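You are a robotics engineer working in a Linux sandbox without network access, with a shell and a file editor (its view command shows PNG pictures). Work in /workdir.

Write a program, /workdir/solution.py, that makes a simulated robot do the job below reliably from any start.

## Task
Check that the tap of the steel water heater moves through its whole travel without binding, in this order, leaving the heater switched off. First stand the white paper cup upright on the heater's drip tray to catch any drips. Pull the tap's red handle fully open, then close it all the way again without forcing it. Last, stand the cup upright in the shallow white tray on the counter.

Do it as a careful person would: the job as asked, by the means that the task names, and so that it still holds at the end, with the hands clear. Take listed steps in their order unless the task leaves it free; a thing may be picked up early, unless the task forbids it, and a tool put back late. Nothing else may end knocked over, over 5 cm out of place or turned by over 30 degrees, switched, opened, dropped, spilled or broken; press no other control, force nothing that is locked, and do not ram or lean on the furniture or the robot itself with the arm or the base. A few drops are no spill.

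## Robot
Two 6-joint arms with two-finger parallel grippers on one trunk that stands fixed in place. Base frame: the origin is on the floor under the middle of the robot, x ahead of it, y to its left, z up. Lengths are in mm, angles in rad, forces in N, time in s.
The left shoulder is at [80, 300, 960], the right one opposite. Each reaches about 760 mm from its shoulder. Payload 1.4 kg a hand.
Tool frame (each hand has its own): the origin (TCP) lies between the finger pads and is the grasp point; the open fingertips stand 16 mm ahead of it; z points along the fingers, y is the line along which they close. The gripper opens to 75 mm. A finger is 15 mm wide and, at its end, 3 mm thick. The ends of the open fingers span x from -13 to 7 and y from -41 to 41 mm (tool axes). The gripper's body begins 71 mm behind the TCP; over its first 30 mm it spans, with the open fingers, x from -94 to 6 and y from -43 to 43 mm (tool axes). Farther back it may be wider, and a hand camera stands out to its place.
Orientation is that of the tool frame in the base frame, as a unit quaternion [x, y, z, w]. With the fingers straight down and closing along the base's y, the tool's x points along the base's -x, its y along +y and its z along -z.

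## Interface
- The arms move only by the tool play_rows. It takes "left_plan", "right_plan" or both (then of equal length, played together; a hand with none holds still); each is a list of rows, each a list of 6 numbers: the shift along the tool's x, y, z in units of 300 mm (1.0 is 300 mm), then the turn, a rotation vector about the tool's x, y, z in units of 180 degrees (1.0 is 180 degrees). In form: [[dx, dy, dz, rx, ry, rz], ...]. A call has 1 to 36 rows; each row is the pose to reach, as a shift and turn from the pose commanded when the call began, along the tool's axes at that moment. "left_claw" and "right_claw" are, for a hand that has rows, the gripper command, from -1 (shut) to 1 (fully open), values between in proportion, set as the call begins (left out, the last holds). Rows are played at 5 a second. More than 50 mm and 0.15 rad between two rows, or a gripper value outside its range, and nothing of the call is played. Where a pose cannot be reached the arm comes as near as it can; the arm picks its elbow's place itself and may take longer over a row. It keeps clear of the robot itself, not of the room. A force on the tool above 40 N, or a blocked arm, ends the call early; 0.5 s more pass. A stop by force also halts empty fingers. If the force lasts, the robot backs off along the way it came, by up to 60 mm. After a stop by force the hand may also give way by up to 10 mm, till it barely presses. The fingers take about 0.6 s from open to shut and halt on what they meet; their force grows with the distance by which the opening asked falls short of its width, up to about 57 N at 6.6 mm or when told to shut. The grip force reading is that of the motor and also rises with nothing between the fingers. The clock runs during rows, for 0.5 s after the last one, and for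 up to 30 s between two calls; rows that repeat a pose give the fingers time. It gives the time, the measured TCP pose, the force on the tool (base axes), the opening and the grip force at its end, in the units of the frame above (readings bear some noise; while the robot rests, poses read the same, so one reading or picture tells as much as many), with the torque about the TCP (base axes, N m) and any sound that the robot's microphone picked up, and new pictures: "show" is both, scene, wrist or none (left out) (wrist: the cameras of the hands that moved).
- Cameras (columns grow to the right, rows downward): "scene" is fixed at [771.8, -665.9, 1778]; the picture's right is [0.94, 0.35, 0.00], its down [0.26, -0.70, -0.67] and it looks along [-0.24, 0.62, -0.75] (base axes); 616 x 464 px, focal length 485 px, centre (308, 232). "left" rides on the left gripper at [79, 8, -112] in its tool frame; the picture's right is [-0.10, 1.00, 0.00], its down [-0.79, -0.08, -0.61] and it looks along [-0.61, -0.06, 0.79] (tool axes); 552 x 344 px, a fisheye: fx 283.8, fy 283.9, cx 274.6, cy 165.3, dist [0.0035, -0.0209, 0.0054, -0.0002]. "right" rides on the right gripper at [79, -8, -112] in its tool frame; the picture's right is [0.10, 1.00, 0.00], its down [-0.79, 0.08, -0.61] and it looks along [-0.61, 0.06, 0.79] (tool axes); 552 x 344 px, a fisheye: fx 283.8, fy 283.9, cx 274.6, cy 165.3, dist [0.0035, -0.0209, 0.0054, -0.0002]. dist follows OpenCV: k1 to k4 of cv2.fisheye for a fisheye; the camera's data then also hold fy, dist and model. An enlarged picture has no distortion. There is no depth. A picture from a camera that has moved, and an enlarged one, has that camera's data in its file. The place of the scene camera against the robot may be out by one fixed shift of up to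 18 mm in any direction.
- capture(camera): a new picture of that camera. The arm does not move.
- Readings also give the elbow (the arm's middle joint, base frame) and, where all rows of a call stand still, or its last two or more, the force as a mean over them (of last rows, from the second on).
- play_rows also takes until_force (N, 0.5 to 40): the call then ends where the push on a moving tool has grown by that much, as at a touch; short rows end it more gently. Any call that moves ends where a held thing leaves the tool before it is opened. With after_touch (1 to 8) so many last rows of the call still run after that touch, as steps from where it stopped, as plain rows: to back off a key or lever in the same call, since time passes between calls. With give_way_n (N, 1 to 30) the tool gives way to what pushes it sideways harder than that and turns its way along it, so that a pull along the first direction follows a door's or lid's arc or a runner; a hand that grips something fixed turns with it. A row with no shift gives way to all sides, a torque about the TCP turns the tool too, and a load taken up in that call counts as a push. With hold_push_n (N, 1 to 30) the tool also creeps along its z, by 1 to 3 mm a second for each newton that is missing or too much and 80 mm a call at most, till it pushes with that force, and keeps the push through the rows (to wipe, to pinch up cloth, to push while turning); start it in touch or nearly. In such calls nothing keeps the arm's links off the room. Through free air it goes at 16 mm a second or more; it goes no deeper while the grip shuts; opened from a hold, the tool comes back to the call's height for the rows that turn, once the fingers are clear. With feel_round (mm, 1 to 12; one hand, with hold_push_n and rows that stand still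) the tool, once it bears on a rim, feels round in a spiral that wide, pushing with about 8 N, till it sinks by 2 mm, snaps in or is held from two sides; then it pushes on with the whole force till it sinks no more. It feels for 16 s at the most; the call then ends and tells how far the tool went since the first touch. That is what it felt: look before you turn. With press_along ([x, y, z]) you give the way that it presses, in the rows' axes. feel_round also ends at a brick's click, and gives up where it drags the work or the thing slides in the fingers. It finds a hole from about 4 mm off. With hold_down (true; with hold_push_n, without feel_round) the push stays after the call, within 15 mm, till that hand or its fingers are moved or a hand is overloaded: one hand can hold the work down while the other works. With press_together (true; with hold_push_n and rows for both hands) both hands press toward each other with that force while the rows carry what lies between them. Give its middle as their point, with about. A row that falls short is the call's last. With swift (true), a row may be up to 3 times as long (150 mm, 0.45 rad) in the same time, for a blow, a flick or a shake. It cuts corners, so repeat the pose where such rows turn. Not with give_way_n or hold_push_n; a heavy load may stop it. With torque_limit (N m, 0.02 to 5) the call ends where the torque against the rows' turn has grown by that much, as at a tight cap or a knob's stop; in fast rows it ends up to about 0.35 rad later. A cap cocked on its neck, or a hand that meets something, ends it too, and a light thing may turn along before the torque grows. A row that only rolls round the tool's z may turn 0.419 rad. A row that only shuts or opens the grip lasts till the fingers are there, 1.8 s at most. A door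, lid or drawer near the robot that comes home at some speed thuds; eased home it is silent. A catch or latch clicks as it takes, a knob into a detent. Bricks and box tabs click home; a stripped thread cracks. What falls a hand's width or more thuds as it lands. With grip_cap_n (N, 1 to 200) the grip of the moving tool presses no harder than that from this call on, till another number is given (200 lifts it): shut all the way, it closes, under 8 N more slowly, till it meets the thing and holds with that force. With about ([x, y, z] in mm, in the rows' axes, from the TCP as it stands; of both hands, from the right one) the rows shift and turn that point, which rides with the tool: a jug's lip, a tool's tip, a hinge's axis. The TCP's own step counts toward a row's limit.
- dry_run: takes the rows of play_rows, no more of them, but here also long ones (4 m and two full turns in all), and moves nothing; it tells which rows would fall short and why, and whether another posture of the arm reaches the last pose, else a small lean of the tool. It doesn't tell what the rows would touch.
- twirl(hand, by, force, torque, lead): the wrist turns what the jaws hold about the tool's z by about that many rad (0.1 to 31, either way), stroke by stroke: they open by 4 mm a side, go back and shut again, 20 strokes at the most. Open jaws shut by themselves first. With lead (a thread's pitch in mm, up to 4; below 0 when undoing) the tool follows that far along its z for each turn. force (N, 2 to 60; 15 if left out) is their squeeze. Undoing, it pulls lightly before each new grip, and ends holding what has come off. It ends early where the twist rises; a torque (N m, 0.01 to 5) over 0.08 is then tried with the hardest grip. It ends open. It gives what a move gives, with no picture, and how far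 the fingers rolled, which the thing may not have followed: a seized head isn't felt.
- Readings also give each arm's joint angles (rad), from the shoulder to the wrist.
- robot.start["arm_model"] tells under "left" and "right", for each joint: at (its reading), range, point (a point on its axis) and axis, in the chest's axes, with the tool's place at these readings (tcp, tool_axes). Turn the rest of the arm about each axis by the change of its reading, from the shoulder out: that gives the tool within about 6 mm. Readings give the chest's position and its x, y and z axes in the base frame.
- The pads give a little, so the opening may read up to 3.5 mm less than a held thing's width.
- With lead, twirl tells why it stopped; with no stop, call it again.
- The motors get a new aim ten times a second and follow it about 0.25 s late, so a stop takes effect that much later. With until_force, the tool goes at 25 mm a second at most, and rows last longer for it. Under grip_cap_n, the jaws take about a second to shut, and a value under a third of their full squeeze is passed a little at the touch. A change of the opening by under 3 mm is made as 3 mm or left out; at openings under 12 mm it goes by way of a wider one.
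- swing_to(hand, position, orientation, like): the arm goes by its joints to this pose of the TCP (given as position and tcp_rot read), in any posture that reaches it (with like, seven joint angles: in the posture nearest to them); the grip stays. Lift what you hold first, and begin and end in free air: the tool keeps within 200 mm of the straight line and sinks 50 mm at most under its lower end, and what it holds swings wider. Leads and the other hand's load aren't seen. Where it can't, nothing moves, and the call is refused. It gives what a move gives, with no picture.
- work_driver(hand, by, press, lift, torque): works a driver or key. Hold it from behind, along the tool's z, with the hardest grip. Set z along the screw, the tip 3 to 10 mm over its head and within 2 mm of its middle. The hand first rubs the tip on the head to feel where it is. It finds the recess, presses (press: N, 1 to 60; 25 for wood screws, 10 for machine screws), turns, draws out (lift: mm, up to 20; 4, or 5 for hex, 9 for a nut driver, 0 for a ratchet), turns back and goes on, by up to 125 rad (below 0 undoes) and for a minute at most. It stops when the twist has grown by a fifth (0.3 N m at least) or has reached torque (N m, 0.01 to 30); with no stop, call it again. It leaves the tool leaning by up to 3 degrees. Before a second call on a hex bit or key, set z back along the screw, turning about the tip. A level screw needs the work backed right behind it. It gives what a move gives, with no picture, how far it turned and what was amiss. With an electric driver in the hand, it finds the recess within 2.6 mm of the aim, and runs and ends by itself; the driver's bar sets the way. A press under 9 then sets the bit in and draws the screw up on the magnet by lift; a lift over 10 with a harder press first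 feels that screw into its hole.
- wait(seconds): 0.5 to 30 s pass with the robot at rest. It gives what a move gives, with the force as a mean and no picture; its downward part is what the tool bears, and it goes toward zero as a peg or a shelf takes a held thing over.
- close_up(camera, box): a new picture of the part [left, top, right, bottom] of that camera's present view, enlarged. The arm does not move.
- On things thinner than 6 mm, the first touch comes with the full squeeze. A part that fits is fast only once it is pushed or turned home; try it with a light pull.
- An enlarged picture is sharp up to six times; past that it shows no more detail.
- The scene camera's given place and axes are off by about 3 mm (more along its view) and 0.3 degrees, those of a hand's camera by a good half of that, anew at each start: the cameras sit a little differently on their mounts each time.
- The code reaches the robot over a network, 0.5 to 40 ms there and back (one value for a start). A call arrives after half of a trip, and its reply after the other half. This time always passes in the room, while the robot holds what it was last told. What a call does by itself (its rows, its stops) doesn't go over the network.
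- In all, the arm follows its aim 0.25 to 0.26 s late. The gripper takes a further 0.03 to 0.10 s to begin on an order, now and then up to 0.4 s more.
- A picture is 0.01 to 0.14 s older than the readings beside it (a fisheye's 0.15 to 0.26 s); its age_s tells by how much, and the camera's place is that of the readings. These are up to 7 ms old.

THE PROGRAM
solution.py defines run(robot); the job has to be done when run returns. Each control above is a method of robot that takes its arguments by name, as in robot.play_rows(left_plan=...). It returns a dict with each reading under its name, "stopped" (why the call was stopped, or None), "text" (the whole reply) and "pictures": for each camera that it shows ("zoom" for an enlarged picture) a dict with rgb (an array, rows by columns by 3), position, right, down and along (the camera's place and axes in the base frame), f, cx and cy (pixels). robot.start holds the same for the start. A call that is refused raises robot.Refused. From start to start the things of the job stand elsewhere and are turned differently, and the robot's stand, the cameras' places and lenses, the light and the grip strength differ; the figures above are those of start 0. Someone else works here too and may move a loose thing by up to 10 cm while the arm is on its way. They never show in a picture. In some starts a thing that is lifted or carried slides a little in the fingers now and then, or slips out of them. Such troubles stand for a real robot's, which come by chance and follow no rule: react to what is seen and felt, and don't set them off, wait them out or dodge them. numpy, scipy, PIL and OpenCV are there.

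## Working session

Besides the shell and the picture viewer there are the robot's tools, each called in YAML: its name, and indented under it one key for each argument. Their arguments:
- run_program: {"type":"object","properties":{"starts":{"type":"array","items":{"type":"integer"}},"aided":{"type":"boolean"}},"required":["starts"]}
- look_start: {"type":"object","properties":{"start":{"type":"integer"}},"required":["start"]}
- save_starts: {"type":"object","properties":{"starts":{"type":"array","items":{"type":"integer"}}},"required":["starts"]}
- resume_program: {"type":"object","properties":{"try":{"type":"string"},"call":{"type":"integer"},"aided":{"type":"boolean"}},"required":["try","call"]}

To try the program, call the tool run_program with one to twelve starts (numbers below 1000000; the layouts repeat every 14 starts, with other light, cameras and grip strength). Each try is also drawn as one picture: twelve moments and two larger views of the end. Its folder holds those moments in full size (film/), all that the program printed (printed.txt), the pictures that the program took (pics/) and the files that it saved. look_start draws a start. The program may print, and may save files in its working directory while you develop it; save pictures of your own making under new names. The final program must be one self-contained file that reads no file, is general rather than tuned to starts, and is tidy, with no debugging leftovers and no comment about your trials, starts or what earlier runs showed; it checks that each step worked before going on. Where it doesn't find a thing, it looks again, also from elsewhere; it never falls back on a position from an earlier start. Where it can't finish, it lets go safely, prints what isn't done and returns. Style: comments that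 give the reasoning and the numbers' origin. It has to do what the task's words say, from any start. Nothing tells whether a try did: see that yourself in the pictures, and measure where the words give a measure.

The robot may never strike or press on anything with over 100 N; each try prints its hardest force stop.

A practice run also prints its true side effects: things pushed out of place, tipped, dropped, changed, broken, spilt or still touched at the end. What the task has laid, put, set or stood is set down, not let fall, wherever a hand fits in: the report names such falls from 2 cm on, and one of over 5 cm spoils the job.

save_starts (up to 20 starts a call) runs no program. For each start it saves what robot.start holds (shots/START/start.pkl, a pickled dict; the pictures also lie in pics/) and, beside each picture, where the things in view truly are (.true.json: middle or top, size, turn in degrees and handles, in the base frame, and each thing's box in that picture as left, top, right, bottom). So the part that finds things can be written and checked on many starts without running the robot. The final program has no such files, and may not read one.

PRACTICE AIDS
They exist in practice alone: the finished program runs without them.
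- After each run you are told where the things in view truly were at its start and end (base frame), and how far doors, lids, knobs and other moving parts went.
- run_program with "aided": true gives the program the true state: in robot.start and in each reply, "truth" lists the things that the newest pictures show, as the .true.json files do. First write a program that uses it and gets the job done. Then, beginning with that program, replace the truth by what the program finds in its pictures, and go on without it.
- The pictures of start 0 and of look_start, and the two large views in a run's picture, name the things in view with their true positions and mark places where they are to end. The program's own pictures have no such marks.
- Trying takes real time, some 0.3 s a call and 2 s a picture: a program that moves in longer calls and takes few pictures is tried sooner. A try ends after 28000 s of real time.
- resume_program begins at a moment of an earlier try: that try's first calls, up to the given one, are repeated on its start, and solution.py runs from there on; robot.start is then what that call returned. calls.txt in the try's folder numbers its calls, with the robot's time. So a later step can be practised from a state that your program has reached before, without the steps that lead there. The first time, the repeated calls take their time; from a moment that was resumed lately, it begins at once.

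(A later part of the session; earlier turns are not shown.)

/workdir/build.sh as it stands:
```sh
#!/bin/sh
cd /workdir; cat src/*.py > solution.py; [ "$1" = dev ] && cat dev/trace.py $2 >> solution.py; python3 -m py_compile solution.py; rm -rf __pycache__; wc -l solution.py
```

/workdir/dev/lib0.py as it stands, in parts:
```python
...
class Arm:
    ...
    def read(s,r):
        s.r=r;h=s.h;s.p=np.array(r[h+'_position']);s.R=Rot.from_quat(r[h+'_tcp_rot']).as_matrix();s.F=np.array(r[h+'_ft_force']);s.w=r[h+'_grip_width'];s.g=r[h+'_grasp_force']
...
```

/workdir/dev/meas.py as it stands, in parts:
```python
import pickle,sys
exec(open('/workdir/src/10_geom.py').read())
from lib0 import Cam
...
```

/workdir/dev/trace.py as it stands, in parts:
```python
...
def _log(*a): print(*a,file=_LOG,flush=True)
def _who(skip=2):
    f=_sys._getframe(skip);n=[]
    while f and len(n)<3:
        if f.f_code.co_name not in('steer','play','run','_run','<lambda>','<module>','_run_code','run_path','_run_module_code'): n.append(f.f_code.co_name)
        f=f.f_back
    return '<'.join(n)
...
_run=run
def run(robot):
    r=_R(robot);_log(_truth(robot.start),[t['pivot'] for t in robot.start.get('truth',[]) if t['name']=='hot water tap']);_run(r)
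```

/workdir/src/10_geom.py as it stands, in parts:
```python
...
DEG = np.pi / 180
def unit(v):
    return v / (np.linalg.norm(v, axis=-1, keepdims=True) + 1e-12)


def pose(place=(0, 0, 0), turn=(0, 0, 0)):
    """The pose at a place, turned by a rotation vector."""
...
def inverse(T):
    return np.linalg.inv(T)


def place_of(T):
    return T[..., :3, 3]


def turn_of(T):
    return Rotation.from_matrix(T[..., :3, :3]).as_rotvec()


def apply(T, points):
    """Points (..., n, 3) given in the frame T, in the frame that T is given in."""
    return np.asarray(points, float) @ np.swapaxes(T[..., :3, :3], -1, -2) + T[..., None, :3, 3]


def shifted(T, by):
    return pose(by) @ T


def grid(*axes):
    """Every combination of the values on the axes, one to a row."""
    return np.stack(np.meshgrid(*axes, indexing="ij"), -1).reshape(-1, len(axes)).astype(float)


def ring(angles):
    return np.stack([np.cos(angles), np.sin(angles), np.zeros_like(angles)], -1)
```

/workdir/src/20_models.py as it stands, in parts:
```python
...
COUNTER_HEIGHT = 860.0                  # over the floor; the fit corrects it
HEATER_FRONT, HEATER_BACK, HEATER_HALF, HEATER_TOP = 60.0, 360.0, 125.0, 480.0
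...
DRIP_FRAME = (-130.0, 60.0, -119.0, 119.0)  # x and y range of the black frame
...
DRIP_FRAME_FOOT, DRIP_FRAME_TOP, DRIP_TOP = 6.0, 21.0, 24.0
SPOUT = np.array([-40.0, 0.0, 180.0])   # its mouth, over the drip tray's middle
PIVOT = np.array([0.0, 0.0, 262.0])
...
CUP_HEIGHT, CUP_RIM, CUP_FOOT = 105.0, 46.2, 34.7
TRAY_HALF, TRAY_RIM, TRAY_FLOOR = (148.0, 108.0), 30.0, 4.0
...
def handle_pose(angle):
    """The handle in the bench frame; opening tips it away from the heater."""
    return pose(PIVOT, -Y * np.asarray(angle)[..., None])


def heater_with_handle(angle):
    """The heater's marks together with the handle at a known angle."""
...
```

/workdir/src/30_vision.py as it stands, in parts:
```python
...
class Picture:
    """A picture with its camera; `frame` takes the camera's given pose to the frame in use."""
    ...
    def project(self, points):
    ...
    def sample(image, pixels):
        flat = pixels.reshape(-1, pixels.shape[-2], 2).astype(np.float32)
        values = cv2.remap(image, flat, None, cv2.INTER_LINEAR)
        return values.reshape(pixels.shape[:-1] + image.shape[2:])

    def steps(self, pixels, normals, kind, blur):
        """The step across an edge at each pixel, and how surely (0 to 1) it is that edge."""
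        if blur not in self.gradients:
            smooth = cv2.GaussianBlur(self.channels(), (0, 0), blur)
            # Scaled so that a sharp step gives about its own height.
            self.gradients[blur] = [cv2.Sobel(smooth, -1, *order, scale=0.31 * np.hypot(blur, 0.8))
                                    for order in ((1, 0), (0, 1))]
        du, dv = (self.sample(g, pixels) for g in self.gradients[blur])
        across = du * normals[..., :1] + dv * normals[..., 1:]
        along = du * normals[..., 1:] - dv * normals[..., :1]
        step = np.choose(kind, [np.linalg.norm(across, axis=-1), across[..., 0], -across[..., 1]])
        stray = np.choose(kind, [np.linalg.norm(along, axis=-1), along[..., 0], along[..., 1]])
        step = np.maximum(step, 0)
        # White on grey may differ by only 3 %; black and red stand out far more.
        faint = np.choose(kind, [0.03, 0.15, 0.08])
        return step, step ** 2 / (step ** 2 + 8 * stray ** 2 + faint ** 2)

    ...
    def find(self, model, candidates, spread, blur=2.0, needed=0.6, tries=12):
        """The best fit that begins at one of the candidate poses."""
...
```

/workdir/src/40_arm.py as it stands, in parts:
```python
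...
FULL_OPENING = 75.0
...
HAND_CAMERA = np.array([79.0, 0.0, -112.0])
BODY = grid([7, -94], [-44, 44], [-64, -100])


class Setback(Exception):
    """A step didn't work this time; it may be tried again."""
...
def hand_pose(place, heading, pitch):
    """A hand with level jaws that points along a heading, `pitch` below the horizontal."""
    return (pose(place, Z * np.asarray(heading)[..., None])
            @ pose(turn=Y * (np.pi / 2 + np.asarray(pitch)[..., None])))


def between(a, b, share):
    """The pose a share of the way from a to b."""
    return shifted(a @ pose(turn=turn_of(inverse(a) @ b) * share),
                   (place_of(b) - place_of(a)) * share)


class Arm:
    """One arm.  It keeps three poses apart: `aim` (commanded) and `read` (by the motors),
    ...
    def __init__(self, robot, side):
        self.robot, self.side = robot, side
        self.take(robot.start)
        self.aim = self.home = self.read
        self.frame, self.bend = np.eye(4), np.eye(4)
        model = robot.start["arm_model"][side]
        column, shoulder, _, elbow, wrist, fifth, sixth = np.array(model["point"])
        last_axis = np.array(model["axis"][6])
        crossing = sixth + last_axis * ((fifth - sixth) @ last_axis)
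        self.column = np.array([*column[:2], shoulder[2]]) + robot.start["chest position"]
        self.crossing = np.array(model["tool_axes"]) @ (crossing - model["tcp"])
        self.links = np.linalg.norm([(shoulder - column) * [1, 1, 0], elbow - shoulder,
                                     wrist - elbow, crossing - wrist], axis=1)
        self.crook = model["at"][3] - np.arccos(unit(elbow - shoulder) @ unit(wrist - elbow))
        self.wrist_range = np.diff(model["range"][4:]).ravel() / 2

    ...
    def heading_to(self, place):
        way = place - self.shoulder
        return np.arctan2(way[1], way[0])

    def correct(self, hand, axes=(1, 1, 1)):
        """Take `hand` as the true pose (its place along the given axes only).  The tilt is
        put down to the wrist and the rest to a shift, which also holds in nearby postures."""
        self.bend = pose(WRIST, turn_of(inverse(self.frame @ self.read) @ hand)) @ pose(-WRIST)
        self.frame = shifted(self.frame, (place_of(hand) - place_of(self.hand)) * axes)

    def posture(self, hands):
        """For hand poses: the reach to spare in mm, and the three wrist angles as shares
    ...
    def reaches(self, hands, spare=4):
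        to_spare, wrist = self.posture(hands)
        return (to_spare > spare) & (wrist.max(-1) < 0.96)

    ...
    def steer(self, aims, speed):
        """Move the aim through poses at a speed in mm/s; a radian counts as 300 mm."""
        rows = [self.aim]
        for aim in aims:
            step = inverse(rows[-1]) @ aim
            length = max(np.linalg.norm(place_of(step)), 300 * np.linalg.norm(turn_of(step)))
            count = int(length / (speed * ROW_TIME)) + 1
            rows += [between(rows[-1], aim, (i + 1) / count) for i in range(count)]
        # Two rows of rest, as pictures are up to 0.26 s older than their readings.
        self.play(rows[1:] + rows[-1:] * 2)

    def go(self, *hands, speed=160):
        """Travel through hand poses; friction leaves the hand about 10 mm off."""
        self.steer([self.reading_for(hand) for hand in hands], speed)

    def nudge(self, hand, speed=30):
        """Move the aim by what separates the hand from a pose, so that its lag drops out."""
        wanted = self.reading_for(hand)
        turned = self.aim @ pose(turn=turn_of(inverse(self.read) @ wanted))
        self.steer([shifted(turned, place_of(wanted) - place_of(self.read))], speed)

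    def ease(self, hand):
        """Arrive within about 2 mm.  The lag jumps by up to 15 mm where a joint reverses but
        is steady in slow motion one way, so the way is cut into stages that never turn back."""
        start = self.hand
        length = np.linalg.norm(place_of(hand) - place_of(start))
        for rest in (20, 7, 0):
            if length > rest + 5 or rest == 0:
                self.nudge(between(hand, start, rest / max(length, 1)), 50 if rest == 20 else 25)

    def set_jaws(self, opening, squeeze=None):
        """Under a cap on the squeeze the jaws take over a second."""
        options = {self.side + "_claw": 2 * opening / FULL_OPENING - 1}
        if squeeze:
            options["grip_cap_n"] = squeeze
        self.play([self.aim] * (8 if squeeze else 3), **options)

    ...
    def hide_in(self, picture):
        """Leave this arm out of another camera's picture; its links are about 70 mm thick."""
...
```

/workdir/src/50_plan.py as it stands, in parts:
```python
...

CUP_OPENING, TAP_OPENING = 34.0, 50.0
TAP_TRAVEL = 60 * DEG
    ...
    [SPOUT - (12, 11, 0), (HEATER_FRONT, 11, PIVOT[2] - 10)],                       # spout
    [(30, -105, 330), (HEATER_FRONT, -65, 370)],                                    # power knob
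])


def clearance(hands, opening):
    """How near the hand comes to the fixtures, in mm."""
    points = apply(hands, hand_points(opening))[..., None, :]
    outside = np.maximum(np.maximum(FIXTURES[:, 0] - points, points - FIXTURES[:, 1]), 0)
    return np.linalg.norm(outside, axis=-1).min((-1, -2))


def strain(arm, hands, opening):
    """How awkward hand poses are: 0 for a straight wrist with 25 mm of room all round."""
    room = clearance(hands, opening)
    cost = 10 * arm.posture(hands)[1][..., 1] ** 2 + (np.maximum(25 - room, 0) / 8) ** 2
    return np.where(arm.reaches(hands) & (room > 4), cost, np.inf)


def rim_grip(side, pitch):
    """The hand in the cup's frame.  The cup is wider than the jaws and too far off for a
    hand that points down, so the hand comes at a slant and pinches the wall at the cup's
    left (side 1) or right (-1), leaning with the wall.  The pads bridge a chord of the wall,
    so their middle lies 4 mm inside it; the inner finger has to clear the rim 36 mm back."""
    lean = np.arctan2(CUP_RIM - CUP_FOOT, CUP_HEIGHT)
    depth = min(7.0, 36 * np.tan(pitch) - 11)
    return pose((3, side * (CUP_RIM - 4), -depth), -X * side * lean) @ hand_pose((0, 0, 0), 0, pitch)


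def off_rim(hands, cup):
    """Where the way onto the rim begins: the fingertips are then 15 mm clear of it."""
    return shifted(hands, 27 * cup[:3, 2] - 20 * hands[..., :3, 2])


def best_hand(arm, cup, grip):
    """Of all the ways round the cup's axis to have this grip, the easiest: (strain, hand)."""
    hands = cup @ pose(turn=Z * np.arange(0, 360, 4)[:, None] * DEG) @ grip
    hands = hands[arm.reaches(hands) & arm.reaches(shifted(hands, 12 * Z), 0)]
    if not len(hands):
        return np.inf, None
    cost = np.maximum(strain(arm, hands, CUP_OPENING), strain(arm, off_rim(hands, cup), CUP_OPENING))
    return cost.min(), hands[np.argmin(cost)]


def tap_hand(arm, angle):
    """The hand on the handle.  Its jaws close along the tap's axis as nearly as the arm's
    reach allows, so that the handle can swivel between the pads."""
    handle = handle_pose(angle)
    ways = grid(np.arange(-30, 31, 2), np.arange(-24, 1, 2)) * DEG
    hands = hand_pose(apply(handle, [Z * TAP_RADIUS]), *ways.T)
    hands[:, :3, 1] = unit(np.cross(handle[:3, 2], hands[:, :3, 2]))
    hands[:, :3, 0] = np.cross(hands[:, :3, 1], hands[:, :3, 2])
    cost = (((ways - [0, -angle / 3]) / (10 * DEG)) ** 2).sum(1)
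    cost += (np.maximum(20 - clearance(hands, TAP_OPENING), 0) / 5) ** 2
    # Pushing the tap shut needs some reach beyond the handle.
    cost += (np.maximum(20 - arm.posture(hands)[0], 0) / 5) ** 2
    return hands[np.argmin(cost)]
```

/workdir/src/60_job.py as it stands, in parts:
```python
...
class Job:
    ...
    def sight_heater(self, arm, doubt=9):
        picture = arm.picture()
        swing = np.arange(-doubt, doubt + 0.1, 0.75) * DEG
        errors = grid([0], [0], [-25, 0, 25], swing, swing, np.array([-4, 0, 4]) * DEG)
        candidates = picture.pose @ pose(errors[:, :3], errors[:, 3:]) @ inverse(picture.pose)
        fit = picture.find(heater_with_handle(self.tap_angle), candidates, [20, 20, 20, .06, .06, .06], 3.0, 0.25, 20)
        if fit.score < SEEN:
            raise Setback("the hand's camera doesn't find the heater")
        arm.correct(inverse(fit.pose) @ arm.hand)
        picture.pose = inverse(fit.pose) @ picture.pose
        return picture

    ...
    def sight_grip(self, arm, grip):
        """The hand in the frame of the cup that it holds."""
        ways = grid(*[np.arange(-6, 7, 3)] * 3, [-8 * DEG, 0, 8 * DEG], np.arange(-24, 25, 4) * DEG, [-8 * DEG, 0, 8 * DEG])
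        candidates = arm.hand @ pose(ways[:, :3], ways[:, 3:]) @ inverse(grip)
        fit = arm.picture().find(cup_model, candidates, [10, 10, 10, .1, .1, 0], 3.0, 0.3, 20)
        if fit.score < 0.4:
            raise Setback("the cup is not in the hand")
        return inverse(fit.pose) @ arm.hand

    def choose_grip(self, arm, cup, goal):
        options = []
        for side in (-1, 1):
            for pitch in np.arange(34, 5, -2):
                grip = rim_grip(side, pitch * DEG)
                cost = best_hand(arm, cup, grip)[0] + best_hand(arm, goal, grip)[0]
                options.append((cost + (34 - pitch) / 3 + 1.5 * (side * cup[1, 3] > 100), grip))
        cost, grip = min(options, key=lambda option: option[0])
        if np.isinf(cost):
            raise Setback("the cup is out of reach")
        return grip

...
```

```bash
cd /workdir && python3 - <<'E'
import re
p='src/40_arm.py';s=open(p).read()
old=s[s.index('    def ease(self, hand):'):s.index('    def set_jaws')]
new='''    def settle(self, hand, within, speed=30):
        """Nudge till the hand is there: a joint that has to reverse first stays stuck."""
        for _ in range(3):
            self.nudge(hand, speed)
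            if distance(self.aim, self.read) > 35:  # twice what friction accounts for
                raise Setback(f"something holds up the {self.side} hand")
            if distance(hand, self.hand) < within:
                break

    def ease(self, hand):
        """Arrive within about 2 mm.  The lag jumps by up to 15 mm where a joint reverses but
        is steady in slow motion one way, so the way is cut into stages that never turn back."""
        start = self.hand
        length = distance(hand, start)
        for rest, speed in ((20, 50), (7, 25)):
            if length > rest + 5:
                self.nudge(between(hand, start, rest / length), speed)
        self.settle(hand, 2.5, 25)

'''
s=s.replace(old,new)
s=s.replace('''    def set_jaws(''','''    def in_lane(self, hand):
        """The pose drawn back towards the shoulder until it can pass the tap sideways."""
        ahead = ring(self.heading_to(place_of(hand)))
        return shifted(hand, -ahead * max(hand[0, 3] - LANE, 0) / ahead[0])

    def raised(self, heading=0.0, pitch=45 * DEG):
        """A pose before the counter's edge and well over all that stands near it."""
        return self.frame @ hand_pose(self.column + 330 * ring(heading) + 160 * Z, heading, pitch)

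    def travel(self, hand):
        """Go from one pose in free air to another, from the rest pose too."""
        first = self.in_lane(self.hand) if self.out else self.raised()
        self.out = True
        self.go(first, self.in_lane(hand), hand)

    def face(self, place, back, up, pitch):
        """Travel to where the hand points at a place from at least `back` mm before it."""
        heading = self.heading_to(place)
        backs = np.arange(back, 700, 10)[:, None]
        hands = hand_pose(place + Z * up - ring(heading) * backs, heading, pitch)
        self.travel(hands[np.argmax(self.reaches(hands, 10))])

    def rest(self):
        if self.out:
            self.travel(self.raised())
            self.steer([self.home], 160)
            self.out = False

    def set_jaws(''')
s=s.replace('''        self.aim = self.home = self.read
''','''        self.aim = self.home = self.read
        self.out = False
''')
s=s.replace('''BODY = grid([7, -94], [-44, 44], [-64, -100])
''','''BODY = grid([7, -94], [-44, 44], [-64, -100])
LANE = -130.0  # bench x at which the fingertips pass the open tap's handle by 25 mm
''')
open(p,'w').write(s)
p='src/10_geom.py';s=open(p).read()
s=s.replace('''def apply(T, points):''','''def distance(a, b):
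    return np.linalg.norm(place_of(a) - place_of(b))


def apply(T, points):''')
open(p,'w').write(s)
p='src/50_plan.py';s=open(p).read()
s=s.replace('''                                    # power knob
''','''                                    # power knob
    [(-70, 470, 0), (70, 570, 220)],                                                # sauce pump
''')
old=s[s.index('def strain('):s.index('def rim_grip')]
s=s.replace(old,'''def strain(arm, hands):
    """How awkward hand poses are: 0 for a straight wrist with room and reach to spare."""
    to_spare, wrist = arm.posture(hands)
    room = clearance(hands, CUP_OPENING)
    return (10 * wrist[..., 1] ** 2 + (np.maximum(25 - room, 0) / 7) ** 2
            + (np.maximum(20 - to_spare, 0) / 7) ** 2 + np.where(room > 2, 0, np.inf))


''')
old=s[s.index('def off_rim('):s.index('def tap_hand')]
s=s.replace(old,'''def off_rim(hands, cup):
    """Where the way onto the rim begins, with the fingertips 10 mm or more clear of it.
    The hand is 4 degrees less steep there, so that rising takes no more reach."""
    return shifted(hands, 28 * cup[:3, 2] - 10 * hands[..., :3, 2]) @ pose(turn=-4 * DEG * Y)


def best_hand(arm, cup, grip, leans=(0,)):
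    """Of all the ways round the cup's axis to have this grip, the easiest: (strain, hand).
    A held cup may lean by some degrees about its foot where that eases the reach."""
    spin, lean = grid(np.arange(0, 360, 3), leans).T * DEG
    hands = (cup @ pose(-CUP_HEIGHT * Z, np.outer(spin, Z))
             @ pose(turn=np.outer(lean, unit(grip[:3, 1] * [1, 1, 0]))) @ pose(CUP_HEIGHT * Z) @ grip)
    able = arm.reaches(hands) & arm.reaches(off_rim(hands, cup))
    if not able.any():
        return np.inf, None
    hands, lean = hands[able], lean[able]
    cost = np.maximum(strain(arm, hands), strain(arm, off_rim(hands, cup))) + (lean / (3 * DEG)) ** 2
    return cost.min(), hands[np.argmin(cost)]


Move = namedtuple("Move", "cost arm side grip")


def plan_move(arms, cup, spot):
    """The easiest arm and grip that serve both the cup and its goal, `spot(arm, side)`.
    A steeper hand gets deeper into the cup but doesn't reach as far."""
    moves = []
    for arm in arms:
        for side in (-1, 1):
            goal = spot(arm, side)
            for pitch in range(32, 6, -3):
                grip = rim_grip(side, pitch * DEG)
                cost = best_hand(arm, cup, grip)[0] + best_hand(arm, goal, grip)[0]
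                moves.append(Move(cost + (32 - pitch) / 3, arm, side, grip))
    return min(moves, key=lambda move: move.cost)


''')
s=s.replace("CUP_OPENING, TAP_OPENING = 34.0, 50.0","CUP_OPENING, TAP_OPENING = 30.0, 50.0")
open(p,'w').write(s)
E
cat > src/60_bench.py <<'E'


# ----------------------------------------------------------------------------
# Looking at the bench
# ----------------------------------------------------------------------------

SEEN = 0.52
HEATER_FOOT = (HEATER_FRONT, HEATER_BACK, -HEATER_HALF, HEATER_HALF)


def around(across, step, up=0):
    """Shifts on a grid round the origin."""
    line, heights = (np.arange(-(span // step), span // step + 1) * step for span in (across, up))
    return pose(grid(line, line, heights))


def upright(ways):
    """Poses from rows of x, y, z and the turn about z."""
    return pose(ways[:, :3], Z * ways[:, 3:])


def inside(span, places, margin=0.0):
    x, y = places[..., 0], places[..., 1]
    return ((x > span[0] - margin) & (x < span[1] + margin)
            & (y > span[2] - margin) & (y < span[3] + margin))


class Bench:
    def __init__(self, robot):
        self.robot = robot
        self.arms = [Arm(robot, side) for side in ("left", "right")]
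        self.frame = np.eye(4)
        self.tap_angle = 0.0
        self.tray = None

    def scene(self, place=None, size=None):
        if place is None:
            data = self.robot.capture(camera="scene")["pictures"]["scene"]
        else:
            whole = Picture(self.robot.start["pictures"]["scene"], self.frame)
            share = size * whole.focal[1] / np.linalg.norm(place - place_of(whole.pose)) / whole.size[1]
            half = whole.size / 2 * np.clip(share, 1 / 6, 0.9)
            middle = np.clip(whole.project(place), half, whole.size - half)
            box = [int(v) for v in (*(middle - half), *(middle + half))]
            data = self.robot.close_up(camera="scene", box=box)["pictures"]["zoom"]
        picture = Picture(data, self.frame)
        for arm in self.arms:
            arm.hide_in(picture)
        return picture

    def by_nearness(self, place):
        return sorted(self.arms, key=lambda arm: np.linalg.norm(place - arm.shoulder))

    def bring(self, arm):
        if not arm.out:
            for other in self.arms:
                other.rest()
            self.sight_drip_tray(arm)

    def surveys(self, place):
        for arm in self.by_nearness(place):
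            self.bring(arm)
            arm.set_jaws(FULL_OPENING)
            for heading in (0, 25, -25):
                arm.travel(arm.raised(heading * DEG, 57 * DEG))
                yield arm.picture(wide=True)

    def find_heater(self):
        model = heater_with_handle(0.0)
        ways = grid(np.arange(450, 950, 8), np.arange(-450, 450, 8), [COUNTER_HEIGHT], np.arange(-30, 31, 10) * DEG)
        rough = self.scene().find(model, upright(ways), [20, 20, 12, .005, .005, .1], needed=0.4)
        fit = self.scene(apply(rough.pose, [PIVOT - 30 * Z])[0], 580).find(
            model, rough.pose @ around(12, 4, 12), [20, 20, 12, .005, .005, .05], needed=0.4)
        self.frame = inverse(fit.pose)
        for arm in self.arms:
            arm.frame = self.frame

    def tray_candidates(self, picture, ways):
        ways = ways[~inside(DRIP_FRAME, ways, 80) & ~inside(HEATER_FOOT, ways, 80)]
        trays = upright(ways)
        floors = picture.brightness(apply(trays, grid([-110, -40, 40, 110], [-70, 0, 70], [TRAY_FLOOR])))
        return trays[(floors < 0.7 * np.nanpercentile(floors, 75)).mean(-1) < 0.3]

    def scene_tray(self, ways):
        spread = [20, 20, 2, .003, .003, .1]
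        picture = self.scene()
        rough = picture.find(tray_model, self.tray_candidates(picture, ways), spread)
        return self.scene(place_of(rough.pose), 420).find(tray_model, rough.pose @ around(24, 3), spread)

    def find_tray(self):
        ways = grid(np.arange(-240, 260, 10), np.arange(-650, 650, 10), [0], np.arange(0, 180, 6) * DEG)

        def fits():
            yield self.scene_tray(ways)
            for picture in self.surveys(-300 * Y if self.tray is None else place_of(self.tray)):
                yield picture.find(tray_model, self.tray_candidates(picture, ways), [20, 20, 8, .02, .02, .1])

        self.tray = self.first_seen(fits(), "the white tray")

    @staticmethod
    def first_seen(fits, name):
        for fit in fits:
            if fit.score > SEEN:
                return fit.pose
        raise Setback(f"{name} is not to be seen")

    def room_in_tray(self, places):
        """How far places lie inside the white tray's rim."""
        local = (places - place_of(self.tray))[..., :2] @ self.tray[:2, :2]
        return (TRAY_HALF - np.abs(local)).min(-1)

    def standing(self, places):
        places = np.array(places, float)
        ground = np.where(inside(DRIP_FRAME, places), DRIP_TOP, 0.0)
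        if self.tray is not None:
            ground = np.where(self.room_in_tray(places) > 0, TRAY_FLOOR, ground)
        places[..., 2] = ground + CUP_HEIGHT
        return pose(places)

    def sight_heater(self, arm, doubt=9):
        picture = arm.picture()
        swing = np.arange(-doubt, doubt + 0.1, 0.75) * DEG
        errors = grid([0], [0], [-25, 0, 25], swing, swing, np.array([-4, 0, 4]) * DEG)
        candidates = picture.pose @ pose(errors[:, :3], errors[:, 3:]) @ inverse(picture.pose)
        fit = picture.find(heater_with_handle(self.tap_angle), candidates, [20, 20, 20, .06, .06, .06], 3.0, 0.25, 20)
        error = self.first_seen([fit], "the heater")
        arm.correct(inverse(error) @ arm.hand)
        picture.pose = inverse(error) @ picture.pose
        return picture

    def sight_drip_tray(self, arm):
        arm.face(SPOUT * [1, 1, 0], 190, 205, 54 * DEG)
        arm.set_jaws(FULL_OPENING)
        return self.sight_heater(arm)

    def find_cup(self, near=np.zeros(3)):
        places = grid(np.arange(-260, 300, 5), np.arange(-650, 700, 5), [0])
        everywhere = self.standing(places[~inside(HEATER_FOOT, places, 30)])

        def fits():
            rough = self.scene().find(cup_model, everywhere, [20, 20, 2, .005, .005, 0])
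            yield self.scene(place_of(rough.pose) - 50 * Z, 260).find(cup_model, rough.pose @ around(15, 3), [20, 20, 3, .005, .005, 0])
            for picture in self.surveys(near):
                yield picture.find(cup_model, everywhere, [20, 20, 10, .03, .03, 0])

        return self.standing(place_of(self.first_seen(fits(), "the cup")))

    def sight_cup(self, arm, cup, across, step, up):
        fit = arm.picture().find(cup_model, cup @ around(across, step, up), [15, 15, 15, .05, .05, 0], 3.0, 0.35, 20)
        seen = self.first_seen([fit], "the cup")
        in_hand = inverse(arm.hand) @ seen
        level = pose(place_of(self.standing(place_of(seen))), np.cross(seen[:3, 2], Z)) @ pose(-place_of(seen))
        arm.correct(level @ arm.hand, Z)
        return pose(place_of(arm.hand @ in_hand))

    def sight_grip(self, arm, grip):
        """The hand in the frame of the cup that it holds."""
        ways = grid(*[np.arange(-6, 7, 3)] * 3, [-8 * DEG, 0, 8 * DEG], np.arange(-24, 25, 4) * DEG, [-8 * DEG, 0, 8 * DEG])
        candidates = arm.hand @ pose(ways[:, :3], ways[:, 3:]) @ inverse(grip)
        fit = arm.picture().find(cup_model, candidates, [10, 10, 10, .1, .1, 0], 3.0, 0.3, 20)
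        if fit.score < 0.4:
            raise Setback("the cup is not in the hand")
        return inverse(fit.pose) @ arm.hand

    def read_tap(self, arm):
        angles = handle_pose(np.arange(-6, 70, 1.0) * DEG)
        arm.face(PIVOT, 200, 70, 10 * DEG)
        arm.set_jaws(FULL_OPENING)
        fit = self.scene(PIVOT + [-30, 0, 50], 200).find(handle_model, angles, [1, 1, 1, .003, .1, 0], needed=0.5)
        if fit.score > SEEN:
            self.tap_angle = -turn_of(fit.pose)[1]
        fit2 = self.sight_heater(arm).find(handle_model, angles, [2, 2, 2, .01, .1, 0], needed=0.5)
        if fit.score < SEEN:
            self.tap_angle = -turn_of(fit2.pose)[1]
        return self.tap_angle
E
cat > src/70_job.py <<'E'


# ----------------------------------------------------------------------------
# The job
# ----------------------------------------------------------------------------

CUP_SQUEEZE = 10.0
CARRY_HEIGHT = 48.0


class Job:
    def __init__(self, robot):
        self.bench = Bench(robot)
        self.grip = None

    def under_spout(self, arm, side):
        heading = arm.heading_to(SPOUT)
        return self.bench.standing(SPOUT - 8 * ring(heading) + 7 * side * ring(heading + np.pi / 2))

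    def in_tray(self, arm, side):
        bench = self.bench
        places = apply(bench.tray, grid(np.arange(-80, 81, 5), np.arange(-40, 41, 5), [0]))
        far = np.linalg.norm((places - arm.shoulder)[:, :2], axis=1) - 630
        cost = ((TRAY_HALF[1] - bench.room_in_tray(places)) / 20) ** 2 + (np.maximum(far, 0) / 25) ** 2
        cost += (np.linalg.norm(places - place_of(bench.tray), axis=1) / 100) ** 2
        return bench.standing(places[np.argmin(cost)])

    def holding(self, arm, cup):
        hand = best_hand(arm, cup, self.grip, np.arange(-18, 19, 2))[1]
        if hand is None:
            raise Setback("the cup's place is out of reach")
        return hand

    def pick(self, arm, cup, grip):
        hand = best_hand(arm, cup, grip)[1]
        arm.set_jaws(CUP_OPENING)
        arm.go(shifted(off_rim(hand, cup), 12 * Z - 25 * hand[:3, 2]), speed=100)
        seen = self.bench.sight_cup(arm, cup, 24, 3, 15)
        hand = shifted(hand, place_of(seen) - place_of(cup))
        arm.settle(off_rim(hand, seen), 9, 50)
        arm.ease(hand)
        arm.set_jaws(0, CUP_SQUEEZE)
        if arm.opening < 1:
            raise Setback("the fingers missed the cup's wall")
        self.grip = grip
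        arm.settle(off_rim(arm.hand, seen), 8)
        self.grip = self.bench.sight_grip(arm, grip)

    def carry(self, arm, goal):
        lift = pose(Z * (CARRY_HEIGHT + CUP_HEIGHT - goal[2, 3]))
        here = arm.hand @ inverse(self.grip)
        first = shifted(arm.hand, Z * (CARRY_HEIGHT + CUP_HEIGHT - here[2, 3]))
        last = lift @ self.holding(arm, goal)
        def backed(hand):
            ahead = unit(hand[:3, 2] * [1, 1, 0])
            return shifted(hand, -ahead * max(hand[0, 3] - LANE, 0) / ahead[0])
        for stop in (backed(first), backed(last), shifted(last, -8 * unit(last[:3, 2] * [1, 1, 0]))):
            start = arm.hand
            count = int(distance(start, stop) / 70) + 1
            for i in range(count):
                arm.settle(between(start, stop, (i + 1) / count), 12, 80)

    def set_down(self, arm, goal):
        self.grip = self.bench.sight_grip(arm, self.grip)
        hand = self.holding(arm, goal)
        arm.ease(shifted(hand, 6 * Z))
        pressed = 0
        while pressed < 11 and arm.hand[2, 3] > hand[2, 3] - 25:
            before = arm.hand[2, 3]
            arm.nudge(shifted(arm.hand, -5 * Z), 20)
            sunk = before - arm.hand[2, 3]
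            pressed = pressed + 5 - sunk if sunk < 2.5 else 0
        arm.nudge(shifted(arm.hand, pressed * Z), 30)
        arm.set_jaws(CUP_OPENING - 4)
        self.grip = None
        away = off_rim(arm.hand, goal)
        arm.settle(shifted(away, 6 * Z), 8)
        arm.nudge(shifted(away, 10 * Z - 70 * hand[:3, 2]), 100)

    def move_cup(self, cup, spot):
        bench = self.bench
        arm = plan_move(bench.arms, cup, spot).arm
        bench.bring(arm)
        arm.face(place_of(cup), 130, 90, 40 * DEG)
        cup = bench.sight_cup(arm, cup, 120, 6, 24)
        move = plan_move([arm], cup, spot)
        if np.isinf(move.cost):
            raise Setback("the cup is out of reach")
        self.pick(arm, cup, move.grip)
        goal = spot(arm, move.side)
        self.carry(arm, goal)
        self.set_down(arm, goal)

    def hand_angle(self, arm):
        x, _, z = place_of(arm.hand) - PIVOT
        return np.arctan2(-x, z)

    def turn_tap(self, arm, goal, squeeze=15):
        bench = self.bench
        way = np.sign(goal - bench.tap_angle)
        hand = tap_hand(arm, bench.tap_angle)
        back = -unit(hand[:3, 2] * [1, 1, 0])
        arm.set_jaws(TAP_OPENING)
        arm.go(shifted(hand, 75 * back))
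        bench.sight_heater(arm, 4.5)
        arm.ease(hand)
        arm.set_jaws(0, squeeze)
        stalled = 0
        for _ in range(30):
            before = self.hand_angle(arm)
            step = (8 if way * (goal - before) > 12 * DEG else 3) * DEG
            onward = tap_hand(arm, before + way * step)
            onward[:3, 3] = place_of(handle_pose(way * step) @ pose(-PIVOT) @ arm.hand)
            arm.nudge(onward)
            stalled = stalled + 1 if way * (self.hand_angle(arm) - before) < 0.25 * step else 0
            if way * (goal - self.hand_angle(arm)) < (8 if stalled >= 2 else -8) * DEG:
                break
        bench.tap_angle = goal
        arm.steer([arm.read], 60)
        arm.set_jaws(TAP_OPENING)
        arm.go(shifted(arm.hand, -70 * unit(arm.hand[:3, 2] * [1, 1, 0])), speed=80)
        bench.read_tap(arm)

    def run(self):
        bench = self.bench
        bench.find_heater()
        self.move_cup(bench.find_cup(), self.under_spout)
        arm = bench.by_nearness(PIVOT)[0]
        bench.sight_drip_tray(arm).find(cup_model, bench.standing(SPOUT) @ around(60, 4), [15, 15, 3, .02, .02, 0])
        bench.read_tap(arm)
        self.turn_tap(arm, TAP_TRAVEL)
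        self.turn_tap(arm, 0)
        arm.rest()
        cup = bench.find_cup()
        bench.find_tray()
        self.move_cup(cup, self.in_tray)
        for arm in bench.arms:
            arm.rest()
        bench.find_cup(place_of(bench.tray))


def run(robot):
    Job(robot).run()
E
rm src/60_job.py
python3 - <<'E'
p='/workdir/src/30_vision.py';s=open(p).read()
s=s.replace('''    def steps(self''','''    def brightness(self, points):
        """The grey value at points; not a number where they are hidden."""
        pixels = self.project(points)
        grey = self.sample(self.rgb.mean(-1, dtype=np.float32), pixels)
        return np.where(self.sample(self.free, pixels) > 0, grey, np.nan)

    def steps(self''')
s=s.replace('''        values = cv2.remap(image, flat, None, cv2.INTER_LINEAR)
''','''        values = np.concatenate([cv2.remap(image, flat[i:i + 30000], None, cv2.INTER_LINEAR)
                                 for i in range(0, len(flat), 30000)])  # OpenCV's limit
''')
open(p,'w').write(s)
p='/workdir/dev/trace.py';s=open(p).read()
s=s.replace("'_run_module_code')","'_run_module_code','_run_module_as_main','nudge','go','fits','first_seen')")
s=s.replace(";_run(r)","""
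    try: _run(r)
    except Exception:
        import traceback;_log(traceback.format_exc());print('CRASH')""")
open(p,'w').write(s)
E
./build.sh dev
```

```text
1035 solution.py
```

run_program:
  starts: [0,8]
  aided: true

```text
start 0: the program ran to its end; ended at 217 s after 144 calls; force stops 0; side effects: none; picture: runs/008_start0/film.png
truly, at the start (base frame, mm): paper cup middle [511.0, 311.0, 913.0], turned 160.0 degrees; hot water drip tray top [660.0, 20.0, 884.0], turned -90.0 degrees; hot water tap middle [700.0, 20.0, 1182.0], turned to 0.0 degrees (shut 0.0, open 60.0); tasting tray top [603.0, -277.0, 864.0], turned 30.0 degrees; tasting tray middle [603.0, -277.0, 875.0], turned 30.0 degrees
truly, at the end (base frame, mm): paper cup middle [616.0, -274.0, 917.0], turned 117.0 degrees; hot water drip tray top [660.0, 20.0, 884.0], turned -90.0 degrees; hot water tap middle [700.0, 20.0, 1182.0], turned to -0.0 degrees (shut 0.0, open 60.0); tasting tray middle [603.0, -277.0, 875.0], turned 30.0 degrees
truly, parts that move: hot water tap turns from 0 (shut) to 60 (open) degrees: 0 at the start, 0 to 60 on the way, -0 at the end; instant water heater power switch turns from 0 (shut) to 90 (open) degrees: 0 at the start, 0 to 0 on the way, 0 at the end; soy sauce pump plunger slides from 0 (shut) to 13 (open) mm: -0 at the start, -0 to -0 on the way, -0 at the end; dial turns from 0 (shut) to 355 (open) degrees: 0 at the start, 0 to 0 on the way, 0 at the end

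start 8: the program ran to its end; ended at 247 s after 158 calls; force stops 0; side effects: none; picture: runs/008_start8/film.png
truly, at the start (base frame, mm): paper cup middle [778.0, 360.0, 913.0], turned -147.0 degrees; hot water drip tray top [710.0, 120.0, 884.0], turned -90.0 degrees; hot water tap middle [750.0, 120.0, 1182.0], turned to 0.0 degrees (shut 0.0, open 60.0); tasting tray top [642.0, -258.0, 864.0], turned 167.0 degrees; tasting tray middle [642.0, -258.0, 875.0], turned 167.0 degrees; noodle boiler power switch middle [537.0, -635.0, 920.0], turned to 0.0 degrees (shut 0.0, open 90.0)
truly, at the end (base frame, mm): paper cup middle [573.0, -201.0, 917.0], turned 179.0 degrees; hot water drip tray top [710.0, 120.0, 884.0], turned -90.0 degrees; hot water tap middle [746.0, 120.0, 1182.0], turned to 3.4 degrees (shut 0.0, open 60.0); tasting tray top [642.0, -258.0, 864.0], turned 167.0 degrees; tasting tray middle [642.0, -258.0, 875.0], turned 167.0 degrees; noodle boiler power switch middle [537.0, -635.0, 920.0], turned to 0.0 degrees (shut 0.0, open 90.0)
truly, parts that move: hot water tap turns from 0 (shut) to 60 (open) degrees: 0 at the start, 0 to 60 on the way, 3.4 at the end; noodle boiler power switch turns from 0 (shut) to 90 (open) degrees: 0 at the start, 0 to 0 on the way, 0 at the end; instant water heater power switch turns from 0 (shut) to 90 (open) degrees: 0 at the start, 0 to 0 on the way, 0 at the end; soy sauce pump plunger slides from 0 (shut) to 13 (open) mm: -0 at the start, -0 to -0 on the way, -0 at the end; dial turns from 0 (shut) to 355 (open) degrees: 0 at the start, 0 to 0 on the way, 0 at the end
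```

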